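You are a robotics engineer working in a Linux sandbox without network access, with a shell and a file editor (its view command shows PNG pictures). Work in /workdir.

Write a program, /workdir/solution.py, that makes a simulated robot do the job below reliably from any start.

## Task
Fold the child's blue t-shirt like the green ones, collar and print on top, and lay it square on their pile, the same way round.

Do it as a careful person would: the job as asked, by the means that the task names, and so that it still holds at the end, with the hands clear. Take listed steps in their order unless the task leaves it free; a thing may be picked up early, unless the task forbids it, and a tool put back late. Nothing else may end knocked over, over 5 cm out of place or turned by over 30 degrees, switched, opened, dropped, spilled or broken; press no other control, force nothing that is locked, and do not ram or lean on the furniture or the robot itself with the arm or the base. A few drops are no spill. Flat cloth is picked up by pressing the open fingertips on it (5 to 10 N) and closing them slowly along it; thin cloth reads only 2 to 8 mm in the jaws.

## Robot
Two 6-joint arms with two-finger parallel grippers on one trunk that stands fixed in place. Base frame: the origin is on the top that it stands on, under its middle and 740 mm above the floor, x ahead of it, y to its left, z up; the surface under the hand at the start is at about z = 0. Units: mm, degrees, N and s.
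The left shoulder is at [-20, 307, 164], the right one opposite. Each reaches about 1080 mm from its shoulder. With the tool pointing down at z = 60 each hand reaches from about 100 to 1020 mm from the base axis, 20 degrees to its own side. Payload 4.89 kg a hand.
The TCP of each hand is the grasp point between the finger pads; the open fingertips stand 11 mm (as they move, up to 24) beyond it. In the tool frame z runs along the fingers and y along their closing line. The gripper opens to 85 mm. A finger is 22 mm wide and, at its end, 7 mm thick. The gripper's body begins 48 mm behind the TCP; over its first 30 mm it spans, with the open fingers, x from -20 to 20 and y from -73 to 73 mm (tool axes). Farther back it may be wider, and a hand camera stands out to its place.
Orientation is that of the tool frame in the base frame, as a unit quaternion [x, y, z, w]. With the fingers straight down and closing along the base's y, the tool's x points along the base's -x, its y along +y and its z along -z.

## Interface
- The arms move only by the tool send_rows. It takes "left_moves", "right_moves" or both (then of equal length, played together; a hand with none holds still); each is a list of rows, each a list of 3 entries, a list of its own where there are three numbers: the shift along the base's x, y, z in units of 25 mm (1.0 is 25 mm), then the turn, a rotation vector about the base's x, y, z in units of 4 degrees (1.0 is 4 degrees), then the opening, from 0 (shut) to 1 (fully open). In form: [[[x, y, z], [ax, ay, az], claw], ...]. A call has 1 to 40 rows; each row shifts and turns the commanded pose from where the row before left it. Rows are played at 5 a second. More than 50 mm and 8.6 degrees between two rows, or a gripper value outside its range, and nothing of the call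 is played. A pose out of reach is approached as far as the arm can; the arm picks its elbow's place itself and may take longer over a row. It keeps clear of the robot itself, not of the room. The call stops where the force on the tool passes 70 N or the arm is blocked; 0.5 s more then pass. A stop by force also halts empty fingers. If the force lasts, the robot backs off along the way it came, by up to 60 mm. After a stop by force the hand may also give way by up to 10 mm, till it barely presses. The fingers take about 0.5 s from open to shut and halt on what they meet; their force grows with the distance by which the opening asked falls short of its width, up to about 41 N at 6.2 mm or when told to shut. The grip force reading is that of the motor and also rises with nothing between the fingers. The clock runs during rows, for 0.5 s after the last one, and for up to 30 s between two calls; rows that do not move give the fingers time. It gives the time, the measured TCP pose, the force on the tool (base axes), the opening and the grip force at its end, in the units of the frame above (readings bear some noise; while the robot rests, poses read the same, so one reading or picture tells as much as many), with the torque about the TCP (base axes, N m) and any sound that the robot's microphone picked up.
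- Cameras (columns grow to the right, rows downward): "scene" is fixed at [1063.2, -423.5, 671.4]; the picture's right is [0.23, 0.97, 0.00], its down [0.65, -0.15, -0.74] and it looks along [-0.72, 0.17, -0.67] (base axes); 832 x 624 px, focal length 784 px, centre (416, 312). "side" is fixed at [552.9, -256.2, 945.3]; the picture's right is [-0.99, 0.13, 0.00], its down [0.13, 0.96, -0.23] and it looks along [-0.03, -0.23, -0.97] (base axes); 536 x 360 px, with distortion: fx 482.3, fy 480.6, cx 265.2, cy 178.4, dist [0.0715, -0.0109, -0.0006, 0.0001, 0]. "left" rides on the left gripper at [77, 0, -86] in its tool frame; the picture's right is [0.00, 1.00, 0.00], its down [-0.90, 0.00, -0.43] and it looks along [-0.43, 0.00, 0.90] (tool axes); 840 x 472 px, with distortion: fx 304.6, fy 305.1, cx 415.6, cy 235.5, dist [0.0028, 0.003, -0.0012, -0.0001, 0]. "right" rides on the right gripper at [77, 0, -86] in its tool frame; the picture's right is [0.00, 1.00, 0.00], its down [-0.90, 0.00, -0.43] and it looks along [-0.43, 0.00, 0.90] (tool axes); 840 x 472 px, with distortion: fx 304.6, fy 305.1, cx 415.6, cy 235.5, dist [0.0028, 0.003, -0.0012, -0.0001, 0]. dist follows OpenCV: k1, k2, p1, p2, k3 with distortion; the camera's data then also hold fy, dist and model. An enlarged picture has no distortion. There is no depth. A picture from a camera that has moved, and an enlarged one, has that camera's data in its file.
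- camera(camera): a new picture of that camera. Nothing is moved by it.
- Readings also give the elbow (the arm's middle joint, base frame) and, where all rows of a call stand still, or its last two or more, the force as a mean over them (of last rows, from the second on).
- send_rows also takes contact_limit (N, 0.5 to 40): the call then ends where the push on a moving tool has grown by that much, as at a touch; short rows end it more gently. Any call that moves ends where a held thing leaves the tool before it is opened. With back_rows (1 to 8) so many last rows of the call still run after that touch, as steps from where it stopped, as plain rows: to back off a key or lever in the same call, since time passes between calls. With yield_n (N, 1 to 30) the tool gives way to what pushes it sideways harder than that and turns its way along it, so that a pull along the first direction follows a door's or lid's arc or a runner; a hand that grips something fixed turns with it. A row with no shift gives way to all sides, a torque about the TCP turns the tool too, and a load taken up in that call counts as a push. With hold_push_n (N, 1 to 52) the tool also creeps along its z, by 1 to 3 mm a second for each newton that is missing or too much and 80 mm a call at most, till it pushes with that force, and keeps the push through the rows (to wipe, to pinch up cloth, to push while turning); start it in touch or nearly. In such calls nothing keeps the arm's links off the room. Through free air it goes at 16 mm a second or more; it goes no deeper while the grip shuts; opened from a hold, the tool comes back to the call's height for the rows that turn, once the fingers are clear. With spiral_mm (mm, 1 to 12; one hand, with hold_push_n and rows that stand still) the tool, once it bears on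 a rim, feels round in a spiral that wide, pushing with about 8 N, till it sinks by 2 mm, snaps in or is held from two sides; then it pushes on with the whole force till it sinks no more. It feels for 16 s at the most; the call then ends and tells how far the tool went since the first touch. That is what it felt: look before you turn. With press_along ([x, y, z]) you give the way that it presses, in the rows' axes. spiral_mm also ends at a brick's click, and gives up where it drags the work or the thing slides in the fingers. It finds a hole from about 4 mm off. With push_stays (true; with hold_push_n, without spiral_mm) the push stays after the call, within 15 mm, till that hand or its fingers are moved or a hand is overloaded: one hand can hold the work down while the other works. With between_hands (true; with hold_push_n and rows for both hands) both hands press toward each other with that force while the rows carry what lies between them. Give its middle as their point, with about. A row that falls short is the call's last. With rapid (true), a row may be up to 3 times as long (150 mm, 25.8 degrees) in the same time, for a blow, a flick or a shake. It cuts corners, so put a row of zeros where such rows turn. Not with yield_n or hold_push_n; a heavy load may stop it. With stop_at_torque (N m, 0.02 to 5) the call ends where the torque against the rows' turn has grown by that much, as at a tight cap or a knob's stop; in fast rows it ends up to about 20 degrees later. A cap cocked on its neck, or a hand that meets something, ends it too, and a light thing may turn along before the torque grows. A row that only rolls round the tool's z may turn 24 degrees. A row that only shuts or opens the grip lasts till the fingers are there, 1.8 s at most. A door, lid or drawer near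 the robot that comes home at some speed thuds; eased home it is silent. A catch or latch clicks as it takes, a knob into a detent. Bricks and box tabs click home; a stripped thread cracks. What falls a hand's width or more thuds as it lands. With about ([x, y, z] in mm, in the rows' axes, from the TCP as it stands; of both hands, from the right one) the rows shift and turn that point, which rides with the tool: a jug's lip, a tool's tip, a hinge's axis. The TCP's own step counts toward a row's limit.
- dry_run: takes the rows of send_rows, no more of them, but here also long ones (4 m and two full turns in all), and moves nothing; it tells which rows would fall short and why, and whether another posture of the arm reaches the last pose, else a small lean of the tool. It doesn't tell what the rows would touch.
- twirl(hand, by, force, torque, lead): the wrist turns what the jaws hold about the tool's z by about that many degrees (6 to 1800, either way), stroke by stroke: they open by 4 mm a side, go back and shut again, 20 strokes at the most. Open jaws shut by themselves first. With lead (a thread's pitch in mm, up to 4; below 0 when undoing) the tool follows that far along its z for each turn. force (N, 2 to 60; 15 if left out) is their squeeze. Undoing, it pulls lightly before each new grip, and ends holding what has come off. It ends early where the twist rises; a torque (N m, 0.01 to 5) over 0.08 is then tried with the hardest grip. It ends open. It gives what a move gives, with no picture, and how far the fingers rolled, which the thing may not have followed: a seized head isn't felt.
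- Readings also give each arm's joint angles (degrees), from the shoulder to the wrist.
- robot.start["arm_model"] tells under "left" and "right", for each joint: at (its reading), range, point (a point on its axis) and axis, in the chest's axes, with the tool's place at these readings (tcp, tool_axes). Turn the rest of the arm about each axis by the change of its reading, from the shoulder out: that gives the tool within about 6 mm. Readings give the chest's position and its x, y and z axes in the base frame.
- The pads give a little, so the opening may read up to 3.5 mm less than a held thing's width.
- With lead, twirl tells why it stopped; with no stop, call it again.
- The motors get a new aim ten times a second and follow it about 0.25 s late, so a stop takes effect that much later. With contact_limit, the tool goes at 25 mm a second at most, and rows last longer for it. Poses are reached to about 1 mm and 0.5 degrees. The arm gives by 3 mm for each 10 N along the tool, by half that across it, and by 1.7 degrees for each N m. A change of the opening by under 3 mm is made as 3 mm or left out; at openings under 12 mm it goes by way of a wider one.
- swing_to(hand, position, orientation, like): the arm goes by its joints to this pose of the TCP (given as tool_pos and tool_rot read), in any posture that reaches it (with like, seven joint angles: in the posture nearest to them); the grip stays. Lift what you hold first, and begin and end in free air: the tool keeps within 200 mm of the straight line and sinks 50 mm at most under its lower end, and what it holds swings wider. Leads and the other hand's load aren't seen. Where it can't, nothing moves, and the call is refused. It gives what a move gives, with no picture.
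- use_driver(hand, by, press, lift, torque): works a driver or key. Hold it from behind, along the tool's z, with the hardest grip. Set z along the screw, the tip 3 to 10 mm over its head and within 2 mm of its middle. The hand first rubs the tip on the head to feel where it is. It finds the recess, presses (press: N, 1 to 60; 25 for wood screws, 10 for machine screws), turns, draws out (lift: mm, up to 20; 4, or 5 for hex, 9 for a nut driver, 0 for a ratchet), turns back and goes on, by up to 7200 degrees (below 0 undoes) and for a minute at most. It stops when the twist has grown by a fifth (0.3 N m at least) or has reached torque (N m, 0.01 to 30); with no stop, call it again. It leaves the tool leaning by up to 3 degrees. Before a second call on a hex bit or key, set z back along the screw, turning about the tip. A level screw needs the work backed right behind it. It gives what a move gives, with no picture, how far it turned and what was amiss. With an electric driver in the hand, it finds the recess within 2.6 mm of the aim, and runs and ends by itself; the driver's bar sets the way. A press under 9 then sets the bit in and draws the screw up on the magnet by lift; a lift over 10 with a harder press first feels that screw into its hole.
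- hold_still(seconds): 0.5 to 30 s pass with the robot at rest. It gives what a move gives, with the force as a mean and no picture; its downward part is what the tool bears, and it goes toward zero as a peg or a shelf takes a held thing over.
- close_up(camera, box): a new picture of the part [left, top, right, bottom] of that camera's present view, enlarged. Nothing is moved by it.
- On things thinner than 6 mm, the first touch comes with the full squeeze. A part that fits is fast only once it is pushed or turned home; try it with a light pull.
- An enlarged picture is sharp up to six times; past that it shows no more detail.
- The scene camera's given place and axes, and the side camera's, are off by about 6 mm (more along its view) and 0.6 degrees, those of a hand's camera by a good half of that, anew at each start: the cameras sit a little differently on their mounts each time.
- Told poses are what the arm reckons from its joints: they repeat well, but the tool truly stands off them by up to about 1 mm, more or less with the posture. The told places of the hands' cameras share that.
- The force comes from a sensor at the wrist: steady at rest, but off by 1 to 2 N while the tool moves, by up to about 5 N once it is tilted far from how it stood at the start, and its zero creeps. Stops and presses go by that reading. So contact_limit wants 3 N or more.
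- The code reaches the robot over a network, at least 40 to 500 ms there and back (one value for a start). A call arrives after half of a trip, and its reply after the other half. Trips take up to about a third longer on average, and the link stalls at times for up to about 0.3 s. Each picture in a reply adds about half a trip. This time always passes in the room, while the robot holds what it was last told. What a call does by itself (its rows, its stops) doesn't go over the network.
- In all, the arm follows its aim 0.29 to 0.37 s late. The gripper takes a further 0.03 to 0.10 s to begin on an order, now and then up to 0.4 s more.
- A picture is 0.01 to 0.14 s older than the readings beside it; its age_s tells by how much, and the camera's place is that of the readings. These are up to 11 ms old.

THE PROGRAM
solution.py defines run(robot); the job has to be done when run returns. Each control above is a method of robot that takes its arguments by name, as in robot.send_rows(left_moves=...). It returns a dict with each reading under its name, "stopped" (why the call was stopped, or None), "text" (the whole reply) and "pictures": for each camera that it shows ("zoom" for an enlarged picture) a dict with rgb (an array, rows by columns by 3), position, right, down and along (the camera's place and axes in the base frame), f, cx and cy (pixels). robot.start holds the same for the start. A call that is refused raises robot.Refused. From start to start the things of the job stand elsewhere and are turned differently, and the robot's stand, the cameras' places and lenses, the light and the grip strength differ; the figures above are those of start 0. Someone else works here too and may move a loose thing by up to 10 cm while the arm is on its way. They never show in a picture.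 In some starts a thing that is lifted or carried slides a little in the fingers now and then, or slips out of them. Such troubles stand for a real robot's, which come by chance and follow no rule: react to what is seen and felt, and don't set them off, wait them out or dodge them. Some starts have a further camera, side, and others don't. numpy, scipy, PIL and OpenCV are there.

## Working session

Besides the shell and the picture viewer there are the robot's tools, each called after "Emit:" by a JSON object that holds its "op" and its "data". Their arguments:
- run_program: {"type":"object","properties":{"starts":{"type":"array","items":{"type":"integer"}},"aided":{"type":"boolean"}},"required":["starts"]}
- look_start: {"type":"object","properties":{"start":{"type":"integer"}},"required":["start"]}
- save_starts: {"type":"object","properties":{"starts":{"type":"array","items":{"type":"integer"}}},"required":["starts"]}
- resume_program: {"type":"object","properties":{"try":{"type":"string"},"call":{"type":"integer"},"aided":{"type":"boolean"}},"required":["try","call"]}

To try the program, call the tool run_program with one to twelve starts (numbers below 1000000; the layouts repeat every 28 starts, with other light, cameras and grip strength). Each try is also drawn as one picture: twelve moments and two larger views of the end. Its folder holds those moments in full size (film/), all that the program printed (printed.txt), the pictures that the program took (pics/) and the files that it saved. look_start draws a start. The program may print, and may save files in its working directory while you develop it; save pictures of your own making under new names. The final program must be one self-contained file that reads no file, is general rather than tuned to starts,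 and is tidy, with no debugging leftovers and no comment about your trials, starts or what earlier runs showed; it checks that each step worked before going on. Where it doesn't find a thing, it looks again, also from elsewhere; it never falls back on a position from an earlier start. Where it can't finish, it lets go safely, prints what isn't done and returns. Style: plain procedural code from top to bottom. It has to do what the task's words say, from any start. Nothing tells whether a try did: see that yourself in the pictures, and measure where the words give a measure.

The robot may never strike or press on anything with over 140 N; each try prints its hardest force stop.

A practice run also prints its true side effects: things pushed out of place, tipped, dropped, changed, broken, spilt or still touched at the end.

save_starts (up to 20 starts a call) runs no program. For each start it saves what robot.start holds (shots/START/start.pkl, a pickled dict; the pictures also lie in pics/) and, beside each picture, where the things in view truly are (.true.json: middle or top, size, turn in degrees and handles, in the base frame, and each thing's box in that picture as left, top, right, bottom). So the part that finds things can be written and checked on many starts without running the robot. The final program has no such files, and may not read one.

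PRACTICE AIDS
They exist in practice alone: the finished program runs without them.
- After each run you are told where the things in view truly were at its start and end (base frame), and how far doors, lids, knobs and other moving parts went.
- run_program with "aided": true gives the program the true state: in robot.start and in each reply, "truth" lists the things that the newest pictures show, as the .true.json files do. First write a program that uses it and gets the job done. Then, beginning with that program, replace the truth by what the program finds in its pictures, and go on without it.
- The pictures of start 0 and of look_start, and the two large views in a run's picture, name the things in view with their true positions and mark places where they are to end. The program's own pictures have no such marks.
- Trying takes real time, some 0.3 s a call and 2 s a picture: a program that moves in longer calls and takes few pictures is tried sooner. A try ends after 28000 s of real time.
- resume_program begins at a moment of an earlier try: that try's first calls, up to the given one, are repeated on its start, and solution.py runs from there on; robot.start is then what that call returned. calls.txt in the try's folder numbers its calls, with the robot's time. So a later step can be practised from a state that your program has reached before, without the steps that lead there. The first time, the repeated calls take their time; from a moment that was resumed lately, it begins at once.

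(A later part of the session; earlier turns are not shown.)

```bash
cd /workdir; wc -l src/*.py; cat src/a_arm.py
```

```text
  327 src/a_arm.py
  230 src/b_see.py
  137 src/c_shape.py
  207 src/d_hold.py
  358 src/e_steps.py
   32 src/z_dev.py
 1291 total
"""Fold the blue t-shirt and lay it square on the pile of green ones.

The shirt is opened out by its sleeves and drawn flat, face down, by its hem. Its
sides are folded in, its hem is laid on its shoulders, and it is then lifted by
the fold and laid on the pile face up. Every step is followed by a look at the result.

Lengths are in mm and angles in degrees. A pose of a hand is the array
[x, y, z, yaw, lean x, lean y, opening]: x, y, z is where its shut fingertips are,
and the lean is how far the fingers point away from straight down, and whither.
"""
import itertools
import re
from types import SimpleNamespace

import cv2
import numpy as np
from scipy import ndimage
from scipy.spatial.transform import Rotation

HANDS = ("left", "right")
SIDE = {"left": 1, "right": -1}
SHOULDER = np.array([60.0, 420.0, 164.0])
MAST = (np.array([[0, 0, 0], [-10, 0, 60.0]]), np.array([[0, 0, 60], [-120, 0, 1000.0]]),
        np.array([45.0, 20.0]))
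FEET = (((0, 0), 45), ((60, 420), 78), ((60, -420), 78))
FINGERTIP = 24.0
OPEN = 85.0
TRAVEL_HEIGHT = 140.0

now = SimpleNamespace(robot=None, reply=None, pose={}, table=None, pile=None, draped=False)


class Unfinished(Exception):
    """The job cannot be carried further; the text says what is not done."""


# ---------------------------------------------------------------- plane geometry

def unit(vector):
    return vector / (np.linalg.norm(vector, axis=-1, keepdims=True) + 1e-9)


def toward(angle):
    return np.stack([np.cos(np.radians(angle)), np.sin(np.radians(angle))], -1)


def angle_of(vector):
    return np.degrees(np.arctan2(vector[..., 1], vector[..., 0]))


def wrap(angle):
    return (angle + 180) % 360 - 180


def frame(origin, angle):
    """Flat axes: 'along' points at the angle and 'across' to the right of it."""
    return SimpleNamespace(origin=np.array(origin, float), angle=float(angle),
                           along=toward(angle), across=toward(angle - 90))


def place(axes, across, along):
    return axes.origin + np.multiply.outer(across, axes.across) + np.multiply.outer(along, axes.along)


def measure(axes, points):
    return (points - axes.origin) @ axes.across, (points - axes.origin) @ axes.along


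def outside(box, points):
    """How far the points lie outside a rectangle (below zero inside it)."""
    across, along = measure(box, points)
    return np.maximum(np.abs(across) - box.width / 2, np.abs(along) - box.length / 2)


def from_feet(points):
    """How far the points lie from the nearest foot of the robot."""
    return np.min([np.linalg.norm(points - foot, axis=-1) - radius for foot, radius in FEET], 0)


# ---------------------------------------------------------------- model of the arms

def rotation(poses):
    lean = np.stack([poses[:, 5], -poses[:, 4], np.zeros(len(poses))], -1)
    return (Rotation.from_rotvec(lean, degrees=True)
            * Rotation.from_euler("z", poses[:, 3:4], degrees=True) * Rotation.from_quat([0, 1, 0, 0]))


def arm_shape(hand, poses):
    """The links as capsules (starts, ends, radii), the slack to the joints' ends, and the wrist's roll."""
    mirror = np.array([1, SIDE[hand], 1])
    up = np.array([0, 0, 1.0])
    x, y, z = np.moveaxis(rotation(poses).as_matrix(), 2, 0) * mirror
    tip = poses[:, :3] * mirror
    wrist = tip - 266 * z
    radius = np.linalg.norm((wrist - SHOULDER)[:, :2], axis=1)
    heading = angle_of(wrist - SHOULDER) + np.degrees(np.arcsin(134 / np.maximum(radius, 134)))
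    ahead = np.pad(toward(heading), ((0, 0), (0, 1)))
    inward = np.cross(ahead, up)
    link = unit(np.cross(inward, z))
    forearm = wrist - 100 * link - 134 * inward
    out, rise = ((forearm - SHOULDER) * ahead).sum(1), forearm[:, 2] - SHOULDER[2]
    span = np.hypot(out, rise)
    slope = np.arctan2(rise, out) + np.arccos(np.clip((425 ** 2 + span ** 2 - 392 ** 2) / (850 * span), -1, 1))
    root = np.broadcast_to(SHOULDER, tip.shape)
    elbow = root + 425 * (ahead * np.cos(slope)[:, None] + up * np.sin(slope)[:, None])
    nominal = SIDE[hand] * poses[:, 3] - heading
    roll = np.degrees(np.arctan2((np.cross(link, x) * z).sum(1), -(link * x).sum(1)))
    roll = nominal + wrap(roll - nominal)
    slack = np.min([803 - span, span - 130, radius - 160, 2 * (171 - np.abs(roll))], 0)
    jaws = poses[:, 6:7] / 2
    links = [(root - 164 * up, root + 20 * up, 65),
             (root + 38 * inward, root + 158 * inward, 60),
             (root + 138 * inward, elbow + 138 * inward, 50),
             (elbow + 27 * inward, elbow + 147 * inward, 55),
             (elbow + 7 * inward, forearm + 7 * inward, 38),
             (forearm - 13 * inward, forearm + 127 * inward, 40),
             (wrist - 120 * link, wrist, 40),
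             (wrist - 20 * z, tip - 124 * z, 42),
             (tip - 89 * z - (jaws + 18) * y, tip - 89 * z + (jaws + 18) * y, 20),
             (tip - 19 * z - jaws * y, tip - 19 * z + jaws * y, 13),
             (tip - 116 * z + 80 * x, tip - 134 * z + 60 * x, 22)]
    starts, ends, radii = zip(*links)
    return (np.stack(starts, 1) * mirror, np.stack(ends, 1) * mirror, np.array(radii, float)), slack, roll


def part(capsules, which):
    return capsules[0][..., which, :], capsules[1][..., which, :], capsules[2][which]


def gap(one, other):
    """The least distance between two sets of capsules, pose by pose."""
    u = (one[1] - one[0])[..., :, None, :]
    v = (other[1] - other[0])[..., None, :, :]
    w = one[0][..., :, None, :] - other[0][..., None, :, :]
    uu, uv, vv, uw, vw = [(a * b).sum(-1) + 1e-6 for a, b in ((u, u), (u, v), (v, v), (u, w), (v, w))]
    s = np.clip((uv * vw - vv * uw) / (uu * vv - uv * uv + 1e-6), 0, 1)
    t = np.clip((uv * s + vw) / vv, 0, 1)
    s = np.clip((uv * t - uw) / uu, 0, 1)
    apart = np.linalg.norm(w + u * s[..., None] - v * t[..., None], axis=-1)
    return (apart - one[2][:, None] - other[2]).min((-1, -2))


def padded(links):
    """The links with the margins that the robot keeps round them."""
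    return links[0], links[1], links[2] + np.where(np.arange(len(links[2])) < 3, 26, 8)


def arm_room(hand, poses):
    """How much room an arm has at each pose, to its joints' ends, to itself and to the mast."""
    links, slack, _ = arm_shape(hand, poses)
    return np.min([slack, gap(part(padded(links), slice(5, None)), part(padded(links), slice(3))),
                   gap(part(links, slice(2, None)), MAST) - 15], 0)


def rooms(poses):
    """The room between the arms and that of each arm, pose by pose."""
    between = gap(*[padded(arm_shape(hand, poses[hand])[0]) for hand in HANDS])
    return np.array([between, *[arm_room(hand, poses[hand]) for hand in HANDS]])


def eased(hand, poses, first_toward=None, cloth=None):
    """The poses with the least and steadiest added lean that gives the arm room, and the amounts added.

    The first pose may be held to lean only toward a given angle, or away from it.
    The arm's shoulder is kept off the cloth, where that is given as capsules for each pose.
    """
    angles = np.arange(0, 360, 30) + (first_toward or 0)
    leans = np.vstack([[0, 0]] + [amount * toward(angles) for amount in range(4, 53, 4)])
    added = np.linalg.norm(leans, axis=1)
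    tries = np.array(poses, float)[:, None] + np.pad(leans, ((0, 0), (4, 1)))
    room = arm_room(hand, tries.reshape(-1, 7))
    if cloth:
        cloth = np.repeat(cloth[0], len(leans), 0), np.repeat(cloth[1], len(leans), 0), cloth[2]
        room = np.minimum(room, gap(part(arm_shape(hand, tries.reshape(-1, 7))[0], slice(3)), cloth))
    cost = 0.3 * added - np.minimum(room, 14).reshape(len(tries), -1)
    if first_toward is not None:
        cost[0, np.abs(leans @ toward(first_toward + 90)) > 1] = np.inf
    jumps = 0.02 * ((leans[:, None] - leans) ** 2).sum(-1)
    for step in range(1, len(tries)):
        cost[step] += (cost[step - 1] + jumps).min(1)
    picks = [np.argmin(cost[-1])]
    for earlier in cost[-2::-1]:
        picks.insert(0, np.argmin(earlier + jumps[picks[0]]))
    return tries[np.arange(len(tries)), picks], added[picks]


# ---------------------------------------------------------------- moving

def finger_reach(opening):
    """How far the fingertips stand beyond the TCP at this opening."""
    return FINGERTIP - 57 + np.sqrt(57 ** 2 - max(opening / 2 - 6, 0) ** 2)


def read_pose(hand, opening):
    """The commanded pose, from the reading and from what the arm has given to the force."""
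    turn = Rotation.from_quat(now.reply[hand + "_tool_rot"])
    force = np.array(now.reply[hand + "_ft_force"])
    give = force * [0.2, 0.2, 0.3] if np.linalg.norm(force) > 3 else 0
    fingers = turn.apply([0, 0, 1.0])
    lean = unit(fingers[:2]) * np.degrees(np.arccos(np.clip(-fingers[2], -1, 1)))
    upright = Rotation.from_rotvec([-lean[1], lean[0], 0], degrees=True) * turn
    pose = np.r_[now.reply[hand + "_tool_pos"] - np.asarray(give) + FINGERTIP * fingers,
                 angle_of(upright.apply([-1.0, 0, 0])), lean, opening]
    pose[3] -= 360 * SIDE[hand] * np.round(arm_shape(hand, pose[None])[2][0] / 360)
    return pose


def sample(ways, pace=45.0):
    """Rows' poses along ways of equally many waypoints, both hands keeping step."""
    rows = {hand: [way[0]] for hand, way in ways.items()}
    for leg in range(1, len(next(iter(ways.values())))):
        steps = np.array([way[leg] - way[leg - 1] for way in ways.values()])
        count = int(np.ceil(max(np.linalg.norm(steps[:, :3], axis=1).max() / pace,
                                np.linalg.norm(steps[:, 3:6], axis=1).max() / 7.8, 1)))
        for hand, way in ways.items():
            rows[hand].extend(np.linspace(way[leg - 1], way[leg], count + 1)[1:])
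    return {hand: np.array(poses) for hand, poses in rows.items()}


def rows_for(ways):
    """The rows that take the hands from where they are through these poses."""
    rows = {}
    for hand, poses in ways.items():
        poses = np.vstack([now.pose[hand], poses])
        turns = rotation(poses)
        shifts = np.diff(poses[:, :3] - turns.apply([0, 0, FINGERTIP]), axis=0) / 25
        twists = (turns[1:] * turns[:-1].inv()).as_rotvec(degrees=True) / 4
        rows[hand + "_moves"] = [[shift.tolist(), twist.tolist(), float(np.clip(opening / OPEN, 0, 1))]
                                 for shift, twist, opening in zip(shifts, twists, poses[1:, 6])]
    return rows


def in_reach(ways):
    """Whether the robot itself finds these waypoints in reach, going on from where the hands are."""
    poses = sample(ways, 20)
    picks = np.linspace(0, len(next(iter(poses.values()))) - 1, 40).astype(int)
    text = now.robot.dry_run(**rows_for({hand: poses[hand][picks] for hand in ways}))["text"]
    note("dry", text[:300])  #D
    return "fall short" not in text


def holds(hand):
    return now.pose[hand][6] == 0 and now.reply[hand + "_width"] > 0.8


def move(ways, pace=45.0, **options):
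    """Move the hands through these waypoints. Tells whether they got there with what they held."""
    held = [hand for hand in ways if holds(hand) and ways[hand][-1][6] == 0]
    ahead = sample({hand: [now.pose[hand], *way] for hand, way in ways.items()}, pace)
    ahead = {hand: poses[1:] for hand, poses in ahead.items()}
    for _ in range(12):
        now.reply = now.robot.send_rows(**rows_for({hand: poses[:40] for hand, poses in ahead.items()}), **options)
        stopped, arrived = now.reply["stopped"], True
        for hand, poses in ahead.items():
            aim = poses[:40][-1]
            reached = read_pose(hand, aim[6])
            short = np.linalg.norm(reached[:3] - aim[:3]) > 12
            now.pose[hand] = reached if stopped or short or "hold_push_n" in options else aim
            arrived &= not short or "hold_push_n" in options
        if not all(holds(hand) for hand in held):
            return False
        if stopped and "left the tool" in stopped:
            row = re.search(r"row (\d+)", stopped)
            done = int(row.group(1)) if row else 1
            ahead = {hand: [now.pose[hand], *poses[min(done, len(poses) - 1):]] for hand, poses in ahead.items()}
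            ahead = {hand: poses[1:] for hand, poses in sample(ahead, pace + 1).items()}
        elif stopped or not arrived:
            return False
        else:
            ahead = {hand: poses[40:] for hand, poses in ahead.items()}
            if not len(next(iter(ahead.values()))):
                return True
    return False


def changed(pose, shift=(0, 0, 0), opening=None):
    return np.r_[pose[:3] + shift, pose[3:6], pose[6] if opening is None else opening]


def swing(hand, start, goal, count):
    """Waypoints from pose to pose that go round the arm's own base, above the things on the table."""
    base = SHOULDER[:2] * [1, SIDE[hand]]
    ends = np.array([start, goal])
    ends[:, 2] = np.maximum(ends[:, 2], TRAVEL_HEIGHT)
    ends[:, :2] = [[np.linalg.norm(end - base), angle_of(end - base)] for end in ends[:, :2]]
    way = np.linspace(ends[0], ends[1], count)
    way[:, :2] = base + way[:, :1] * toward(way[:, 1])
    return [start, *way, goal]


def parked(hand):
    """Where an idle hand waits: ahead of its base, or so far aside that its shoulder is clear of the pile."""
    for bearing in SIDE[hand] * np.array([8, 40, 80]):
        pose = np.r_[SHOULDER[:2] * [1, SIDE[hand]] + 345 * toward(bearing), 300, bearing, 0, 0, OPEN]
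        shoulder_end = arm_shape(hand, pose[None])[0][1][0, 1, :2]
        if now.pile is None or outside(now.pile, shoulder_end) > 90:
            break
    return pose


def travel(goals):
    """Bring the empty hands to these poses by a way that has room; a hand with no goal is parked."""
    park = {hand: parked(hand) for hand in HANDS}
    goals = {**park, **goals}
    left, right = [{hand: goals[hand]} for hand in HANDS]
    park_left, park_right = [{hand: park[hand]} for hand in HANDS]
    routes = ([goals], [left, right], [right, left], [park_left, right, left], [park_right, left, right],
              [park, goals], [park_left, park_right, goals], [park_right, park_left, goals])
    for _ in range(3):
        best = None
        for number, route in enumerate(routes):
            ways = {hand: [now.pose[hand]] for hand in HANDS}
            for leg in route:
                count = 2 + int(max(np.linalg.norm(leg[hand][:3] - ways[hand][-1][:3]) for hand in leg) / 130)
                for hand, way in ways.items():
                    way += swing(hand, way[-1], leg[hand], count)[1:] if hand in leg else [way[-1]] * (count + 1)
            score = min(rooms(sample(ways)).min(), 20) - 0.5 * number
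            if best is None or score > best[0]:
                best = score, ways
        moving = [i for i in range(1, len(best[1]["left"]))
                  if any(np.abs(way[i] - way[i - 1]).max() > 0.5 for way in best[1].values())]
        if not moving or move({hand: [way[i] for i in moving] for hand, way in best[1].items()}):
            return True
        move({hand: [changed(now.pose[hand], (0, 25 * SIDE[hand], 25))] for hand in HANDS})
    return False
```

```bash
cd /workdir; cat src/e_steps.py | head -520
```

```text
# ---------------------------------------------------------------- the steps of the job

# The way of a hanging cloth's top edge as it is laid down: onward from its bottom edge and up, in lengths of the cloth.
LAYING = np.array([(-0.08, 1.15), (-0.08, 0.95), (0.02, 0.92), (0.14, 0.87), (0.26, 0.79), (0.38, 0.69),
                   (0.5, 0.58), (0.62, 0.46), (0.74, 0.34), (0.86, 0.22), (0.94, 0.14), (1, 0.09)])


def sleeve_plan(sleeves, site, tries):
    """Lift the shirt by its sleeves and lay it down hem first, face down."""
    tips = np.array([tip for tip, _ in sleeves])
    raised = PILE_HEIGHT * site.draped
    turn = wrap(site.angle - 90 - angle_of(tips[1] - tips[0]))
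    laid = frame(place(site, 0, site.lead), site.angle)
    halfway = frame((tips.mean(0) + place(laid, 0, -75)) / 2, site.angle - turn / 2)
    jobs = []
    for side, (tip, inward) in zip((-1, 1), sleeves):
        turns = (0, -30, 30, -60, 60, 90)
        spot, _ = on_one_level([(tip + (depth + 4 * tries) * toward(inward), inward + turn)
                                for depth in (17, 23, 29) for turn in turns], 44)
        twist = wrap(site.angle + 90 * side - inward - turn) + turn
        way = [(spot, 130, UPRIGHT, 0), (place(halfway, side * 135, 0), 290, UPRIGHT, twist / 2),
               (place(laid, side * 170, -75), 365, UPRIGHT, twist)]
        way += [(place(laid, side * 214, along), z, UPRIGHT, twist)
                for along, z in ((-75, 365), (-60, 276), (-5, 191 + raised / 2), (155, 36 + raised), (235, 12 + raised))]
        jobs.append(grip(spot, inward, 44, 10, way, turns))
    return plan_grips(*jobs)


def hem_plan(hem, site, crease, tries):
    """Lift the hem till the shirt's top tips over its crease, then draw the shirt out flat.

    With no crease given, the whole shirt is lifted and laid down anew, collar first.
    """
    start = measure(site, hem.origin)[1]
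    if crease is None:
        raised = PILE_HEIGHT * site.draped
        course = [(start + 120, 280), (290, 440 + raised), (385, 440 + raised), (375, 395 + raised),
                  (305, 312 + 0.7 * raised), (75, 70), (35, 35), (10, 8)]
    else:
        raised, length = under_cloth(place(site, 0, crease)), crease - start
        course = [(crease - back * length, up * length + share * raised)
                  for back, up, share in ((0.6, 0.77, 0.5), (0.32, 0.95, 0.8), (0.21, 1.07, 0.8), (0.57, 0.85, 0.5))]
        course += [(start - 30, 120), (75, 70), (35, 35), (10, 8)]
    jobs = []
    for side in (-1, 1):
        spot = place(hem, side * (hem.width / 2 - 19), 11 + 4 * tries)
        way = [(spot, 60, UPRIGHT, 0)]
        for step, (along, z) in enumerate(course[:2] + course[1:]):
            point = place(site, side * (hem.width / 2 - (22 if step < 2 else 4)), along)
            way.append((point, z + (z < 100) * ground(point, 25), UPRIGHT, wrap(site.angle - hem.angle)))
        jobs.append(grip(spot, hem.angle, 28 + 5 * tries, 4, way))
    return plan_grips(*jobs)


def choose_site(sleeves, tries):
    """The best site to which the arms can bring these sleeves, with the plan for that."""
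    sites = sorted(map(site_for, (-75, -60, -15, 0, 15, 60, 75)), key=lambda site: -site.merit)
    choices, refused = [], []
    while (sites or choices) and len(refused) < 5:
        while sites and sites[0].merit + 15 > max((merit for merit, _, _ in choices), default=-np.inf):
            plan, merit = sleeve_plan(sleeves, sites[0], tries)
            choices.append((sites[0].merit + merit, sites.pop(0), plan))
        choices.sort(key=lambda choice: -choice[0])
        _, site, plan = choices.pop(0)
        if within_reach(plan):
            return site, plan
        refused.append((site, plan))
    return refused[0]


def open_out(seen, site):
    """Open the shirt out by its sleeves. Gives the site on which it was laid."""
    for tries in range(4):
        sleeves = site and sleeves_of_spread(seen, site) or sleeves_of_heap(seen)
        if not sleeves:
            raise Unfinished("the shirt's sleeves are not to be found")
        chosen, plan = choose_site(sleeves, tries)
        note("site", chosen.origin, chosen.angle, chosen.merit, chosen.draped, chosen.lead)  #D
        if pinch(plan, seen):
            now.draped = chosen.draped
            lay_out(plan)
            return chosen
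        seen = look_at_shirt(seen.points.mean(0), 12)
    raise Unfinished("the shirt's sleeves could not be picked up")


def spread_shirt(near):
    """Get the shirt to lie flat on its face. Gives its site and the last look at it."""
    site, seen = None, look_at_shirt(near, 12)
    for _ in range(3):
        site, laid, misses = open_out(seen, site), 0, 0
        while True:
            seen = look_at_shirt(place(site, 0, 230 if laid else 290), 5)
            if laid and lies_flat(seen, site):
                return site, seen
            hem = hem_of(seen, site)
            if hem is None or laid == 3 or misses == 4:
                break
            crease = np.percentile(measure(site, seen.points)[1], 99)
            plan, _ = hem_plan(hem, site, None if laid else crease, misses)
            if pinch(plan, seen):
                lay_out(plan)
                laid, misses = laid + 1, 0
            else:
                misses += 1
    raise Unfinished("the shirt could not be spread flat")


def flap_grip(body, side, points, half_width, tries):
    """Take the flap by the outermost of these points and lay it over the fold line."""
    outward, opening = side * body.across, 28 + 5 * tries
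    points = points[outside(now.table, points) < 0]
    points = points[points @ outward > (points @ outward).max() - 20]
    choices = []
    for turn, slant in itertools.product((0, 90), (0, -25, 25)):
        direction = toward(angle_of(outward) + slant)
        choices.append((farthest(points, direction) - (10 + 4 * tries) * direction, angle_of(outward) + turn))
    spot, closing = on_one_level(choices, opening)
    across, along = measure(body, spot)
    line = place(body, side * half_width, along)
    low, high = under_cloth(spot), under_cloth(line)
    radius = np.hypot(side * across - half_width, high - low) - 4
    end = line - (radius - 10) * outward
    landing = max(under_cloth(end), ground(end, 25)) + 16
    way = [(line + (spot - line) * np.cos(arc) if arc < np.pi / 2 else line + (line - end) * np.cos(arc),
            0.85 * radius * np.sin(arc) + np.interp(arc, [0, np.pi / 2, np.pi], [low + 4, high + 7, landing]),
            40 * arc / np.pi * outward, 0) for arc in np.radians([35, 70, 105, 140, 180])]
    return grip(spot, closing, opening, 4, way, turns=(0, -25, 25))


def fold_side(body, seen, side):
    """Fold in all that lies beyond the fold line on one side. Gives the body's axes and the last look."""
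    for tries in range(5):
        across, along = measure(body, seen.points)
        jobs = []
        for zone, half_width in ((np.abs(along - 28) < 5, now.pile.width / 2 - 4),
                                 (along > 235, now.pile.width / 2 - 2 - 5 * now.draped)):
            beyond = (side * across[zone]).max() - half_width if zone.any() else 0
            note("beyond", side, beyond)  #D
            if beyond > 22 + 4 * now.draped:
                jobs.append(flap_grip(body, side, seen.points[zone], half_width, tries))
        if not jobs:
            return body, seen
        plan, _ = plan_grips(*jobs)
        if not within_reach(plan):
            plan, _ = plan_grips(jobs[0])
        if pinch(plan, seen):
            finish_fold(plan, carry(plan, pace=25))
        before, seen = seen, look_at_shirt(place(body, 0, 230), 7)
        body = follow(body, before, seen, -side)
        note("body", body.origin, body.angle)  #D
    raise Unfinished("a side of the shirt could not be folded in")


def half_plan(points, body, draw, tries):
    """Lay the hem on the shoulders, so that the shirt gets the pile's length.

    To draw the shirt off the pile on the way, the hem is first lifted straight up.
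    """
    line = body.length - now.pile.length - 7
    across, along = measure(body, points)
    lower = np.percentile(across[along < 60], [1, 99])
    shift = shoulders_of(points, body)[0] - lower.mean()
    jobs = []
    for side, edge in zip((-1, 1), lower):
        offset = edge - side * 24
        start = edge_at(points, body, offset, -1) + 15 + 4 * tries
        spot, end = place(body, offset, start), place(body, offset + shift, 2 * line - start)
        landing = ground(end - draw * body.along, 70 if draw else 25) + 20
        way = [(spot + (end - spot) * (1 - np.cos(arc)) / 2 - draw * body.along,
                0.8 * (line - start) * np.sin(arc) + np.interp(arc, [0, np.pi], [6, landing]),
                -35 * arc / np.pi * body.along, 0) for arc in np.radians(np.arange(15, 181, 15))]
        if draw:
            way = [(spot + 10 * body.along, z, UPRIGHT, 0) for z in (60, 125, 190, 250, 205)] + way[5:]
        jobs.append(grip(spot, body.angle, 32 + 5 * tries, 5, way))
    return plan_grips(*jobs, fittings=5)


def draw_off_pile(plan, body, aim):
    """Lift the hem till the shoulders have slid back to about the aim, and lay it where they then are."""
    top = np.argmax(plan["left"][:, 2]) + 1
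    kept = carry(plan, 1, top, 25)
    for lifts in range(5):
        if not kept:
            return False
        points = glance(BLUE, 8 + under_cloth(GRID)).points
        error = shoulders_of(points[np.abs(measure(body, points)[0]) < 150], body) - aim
        note("drawn", error)  #D
        if error[1] < 55 or lifts == 4:
            break
        kept = move({hand: [changed(now.pose[hand], (0, 0, 25))] for hand in HANDS}, pace=12)
    for way in plan.values():
        way[top:, :2] += np.outer(np.linspace(0, 1, len(way) - top), place(body, *error.clip(-70, 140)) - body.origin)
        way[top:, 2] = np.maximum(way[top:, 2], ground(way[top:, :2], 25) + 20)
    return carry(plan, top, pace=35)


def fold_in_half(axes, seen):
    """Fold the strip across. Gives the last look."""
    for tries in range(4):
        body = body_of(seen, axes)
        note("strip", body.origin, body.angle, body.length)  #D
        if body.length < 300:
            return seen
        draw = 170 * now.draped
        plan, _ = half_plan(seen.points, body, draw, tries)
        if pinch(plan, seen):
            aim = shoulders_of(seen.points, body) - [0, draw]
            finish_fold(plan, draw_off_pile(plan, body, aim) if draw else carry(plan, pace=35))
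        seen = look_at_shirt(place(axes, 0, 300 - draw), 15)
    raise Unfinished("the shirt could not be folded in half")


def packet_of(seen, collar_angle):
    """Axes in the middle of the folded shirt's fold, pointing to its collar, with its width and length."""
    box = rectangle(seen.points, collar_angle)
    across, along = measure(box, seen.points)
    left, right = np.percentile(across[np.abs(along - along.min() - 40) < 20], [0.5, 99.5])
    ends = [place(box, u, edge_at(seen.points, box, u, -1)) for u in (left + 25, right - 25)]
    packet = frame(np.mean(ends, 0), angle_of(ends[1] - ends[0]) + 90)
    packet.width, packet.length = right - left, box.length
    note("packet", packet.origin, packet.angle, packet.width, packet.length, box.angle, box.width, area(seen.mask))  #D
    return packet


def turnover_plan(packet, offsets, tries):
    """Lift the folded shirt by its fold, at these places across it, and lay it on the pile with its other side up.

    It hangs free on the way and is laid down collar first.
    A stage is (axes in the fold's middle, height, backward lean of the fingers, how far the collar trails).
    """
    drop, depth = packet.length - 14, 15 + 2 * tries
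    goal = frame(place(now.pile, 0, packet.length / 2 + 3), now.pile.angle + 180)
    turn = wrap(goal.angle - packet.angle)
    stages = [(frame(place(packet, 0, along), packet.angle), z + under_cloth(place(packet, 0, along)), 0, 0)
              for along, z in ((18, 30), (26, 60), (45, 105), (70, 150), (95, 195))]
    for share in np.linspace(0, 1, 16):
        middle = (1 - share) * place(packet, 0, 130) + share * place(goal, 0, LAYING[0, 0] * drop)
        stages.append((frame(middle, packet.angle + share * turn), PILE_HEIGHT + drop + 42, 12 * share, 0))
    stages += [(frame(place(goal, 0, along), packet.angle + turn), PILE_HEIGHT + z, 15 + 35 * along / drop, max(along, 0))
               for along, z in drop * LAYING]
    edges = np.array([[[np.r_[place(axes, side * packet.width / 2, along), height] for side in (-1, 1)]
                       for along, height in ((0, z), (-trail, PILE_HEIGHT))] for axes, z, _, trail in stages[:1] + stages])
    jobs = []
    for offset in offsets:
        way = [(place(axes, offset, 0), z, -lean * axes.along, axes.angle - packet.angle) for axes, z, lean, _ in stages]
        jobs.append(grip(place(packet, offset, depth), packet.angle, 2 * depth + 10, 10, way,
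                         cloth=(edges[:, 0], edges[:, 1], np.full(2, 8.0))))
    return plan_grips(*jobs)


def follow_pile(plan, first):
    """If the pile is seen to have moved, move the rest of the plan with it."""
    old, new = now.pile, pile_of(glance(GREEN, PILE_TOP))
    note("pile now", new and (new.origin, new.angle, new.width, new.length))  #D
    if new and abs(new.width - old.width) + abs(new.length - old.length) < 25 and np.linalg.norm(new.origin - old.origin) > 15:
        for way in plan.values():
            way[first:, :2] = place(new, *measure(old, way[first:, :2]))
            way[first:, 3] += wrap(new.angle - old.angle)
        now.pile = new


def look_on_pile():
    return look(BLUE, now.pile.origin, PILE_HEIGHT + 14)


def lay_on_pile(axes, seen):
    """Bring the folded shirt onto the pile, with both hands where they have room. Gives its width."""
    for tries in range(4):
        packet = packet_of(seen, axes.angle)
        plan, merit = turnover_plan(packet, np.array([-1, 1]) * (packet.width / 2 - 26), tries)
        if merit < 9 or not within_reach(plan):
            plan, _ = turnover_plan(packet, [0], tries)
        if pinch(plan, seen, 2.6 * (tries < 3)):
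            heights = next(iter(plan.values()))[:, 2]
            descent = np.flatnonzero(heights == heights.max())[-1] + 1
            if carry(plan, 1, descent, 25):
                follow_pile(plan, descent)
                if not carry(plan, descent, pace=25):
                    put_down(plan, backward=False)
                release(plan)
                return packet.width
            finish_fold(plan, False)
        seen = look_at_shirt(seen.points.mean(0), 15)
    raise Unfinished("the folded shirt could not be picked up")


def pulls_to_square(seen, width):
    """For each corner of the shirt on the pile: its edge, the way outward, and the pull that it needs."""
    across, along = measure(now.pile, seen.points)
    middle = (along.max() + along.min()) / 2
    pulls = []
    for side, end in itertools.product((-1, 1), (-1, 1)):
        level = middle + (60 if end > 0 else -80)
        edge = (side * across[np.abs(along - level) < 8]).max(initial=-width)
        outward = side * now.pile.across
        pull = max(width / 2 - edge, 0) * outward + end * max(-end * middle, 0) * now.pile.along
        pulls.append((place(now.pile, side * edge, level), outward, pull))
    note("pulls", [np.linalg.norm(pull) for _, _, pull in pulls], middle)  #D
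    return pulls


def square_up(width):
    """Draw out each corner of the shirt that lies short of the pile's. Gives the last look."""
    seen = look_on_pile()
    for tries in range(5):
        edge, outward, pull = max(pulls_to_square(seen, width), key=lambda entry: np.linalg.norm(entry[2]))
        if not 14 + tries < np.linalg.norm(pull) < 130:
            break
        spot = edge - 10 * outward
        way = [(spot + 0.1 * pull, PILE_HEIGHT + 16, -10 * outward, 0),
               (spot + pull + 2 * outward, PILE_HEIGHT + 16, -40 * outward, 0)]
        plan, _ = plan_grips(grip(spot, angle_of(outward), 28, 12, way, turns=(0, -25, 25, 90)))
        if pinch(plan, seen):
            carry(plan, pace=15)
            release(plan)
        seen = look_on_pile()
    return seen


def check_result(seen):
    across, along = measure(now.pile, seen.points)
    beyond = np.r_[np.array([across.max(), -across.min()]) - now.pile.width / 2,
                   np.array([along.max(), -along.min()]) - now.pile.length / 2]
    note("beyond the pile", beyond, area(seen.mask), len(seen.print))  #D
    if len(seen.print) < 100 or measure(now.pile, seen.print)[1].mean() > 30:
        raise Unfinished("the shirt does not lie with its print on top as the green ones do")
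    if beyond.max() > 15 or beyond.min() < -25:
        raise Unfinished("the shirt does not lie square on the pile")


def find_things():
    """Find the table and the pile. Gives the rough place of the blue shirt."""
    view = survey(0.0)
    now.table = fit_table(view)
    note("table", now.table.origin, now.table.angle, now.table.width, now.table.length)  #D
    found = {}
    for colour in (GREEN, BLUE):
        mask = garment(view, colour)
        found[colour] = GRID[mask].mean(0) if area(mask) > 3000 else np.array([250.0, 0])
    now.pile = look_at_pile(found[GREEN])
    return found[BLUE]


def run(robot):
    robot = logged(robot)  #D
    now.robot, now.reply, now.pile, now.draped = robot, robot.start, None, False
    now.pose = {hand: read_pose(hand, OPEN) for hand in HANDS}
    try:
        site, seen = spread_shirt(find_things())
        body, seen = fold_side(body_of(seen, site), seen, -1)
        body, seen = fold_side(body, seen, 1)
        seen = fold_in_half(body, seen)
        width = lay_on_pile(body, seen)
        check_result(square_up(min(width + 4, now.pile.width)))
    except (Unfinished, robot.Refused) as reason:
        print("Not done: %s." % reason)
    let_go()
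```

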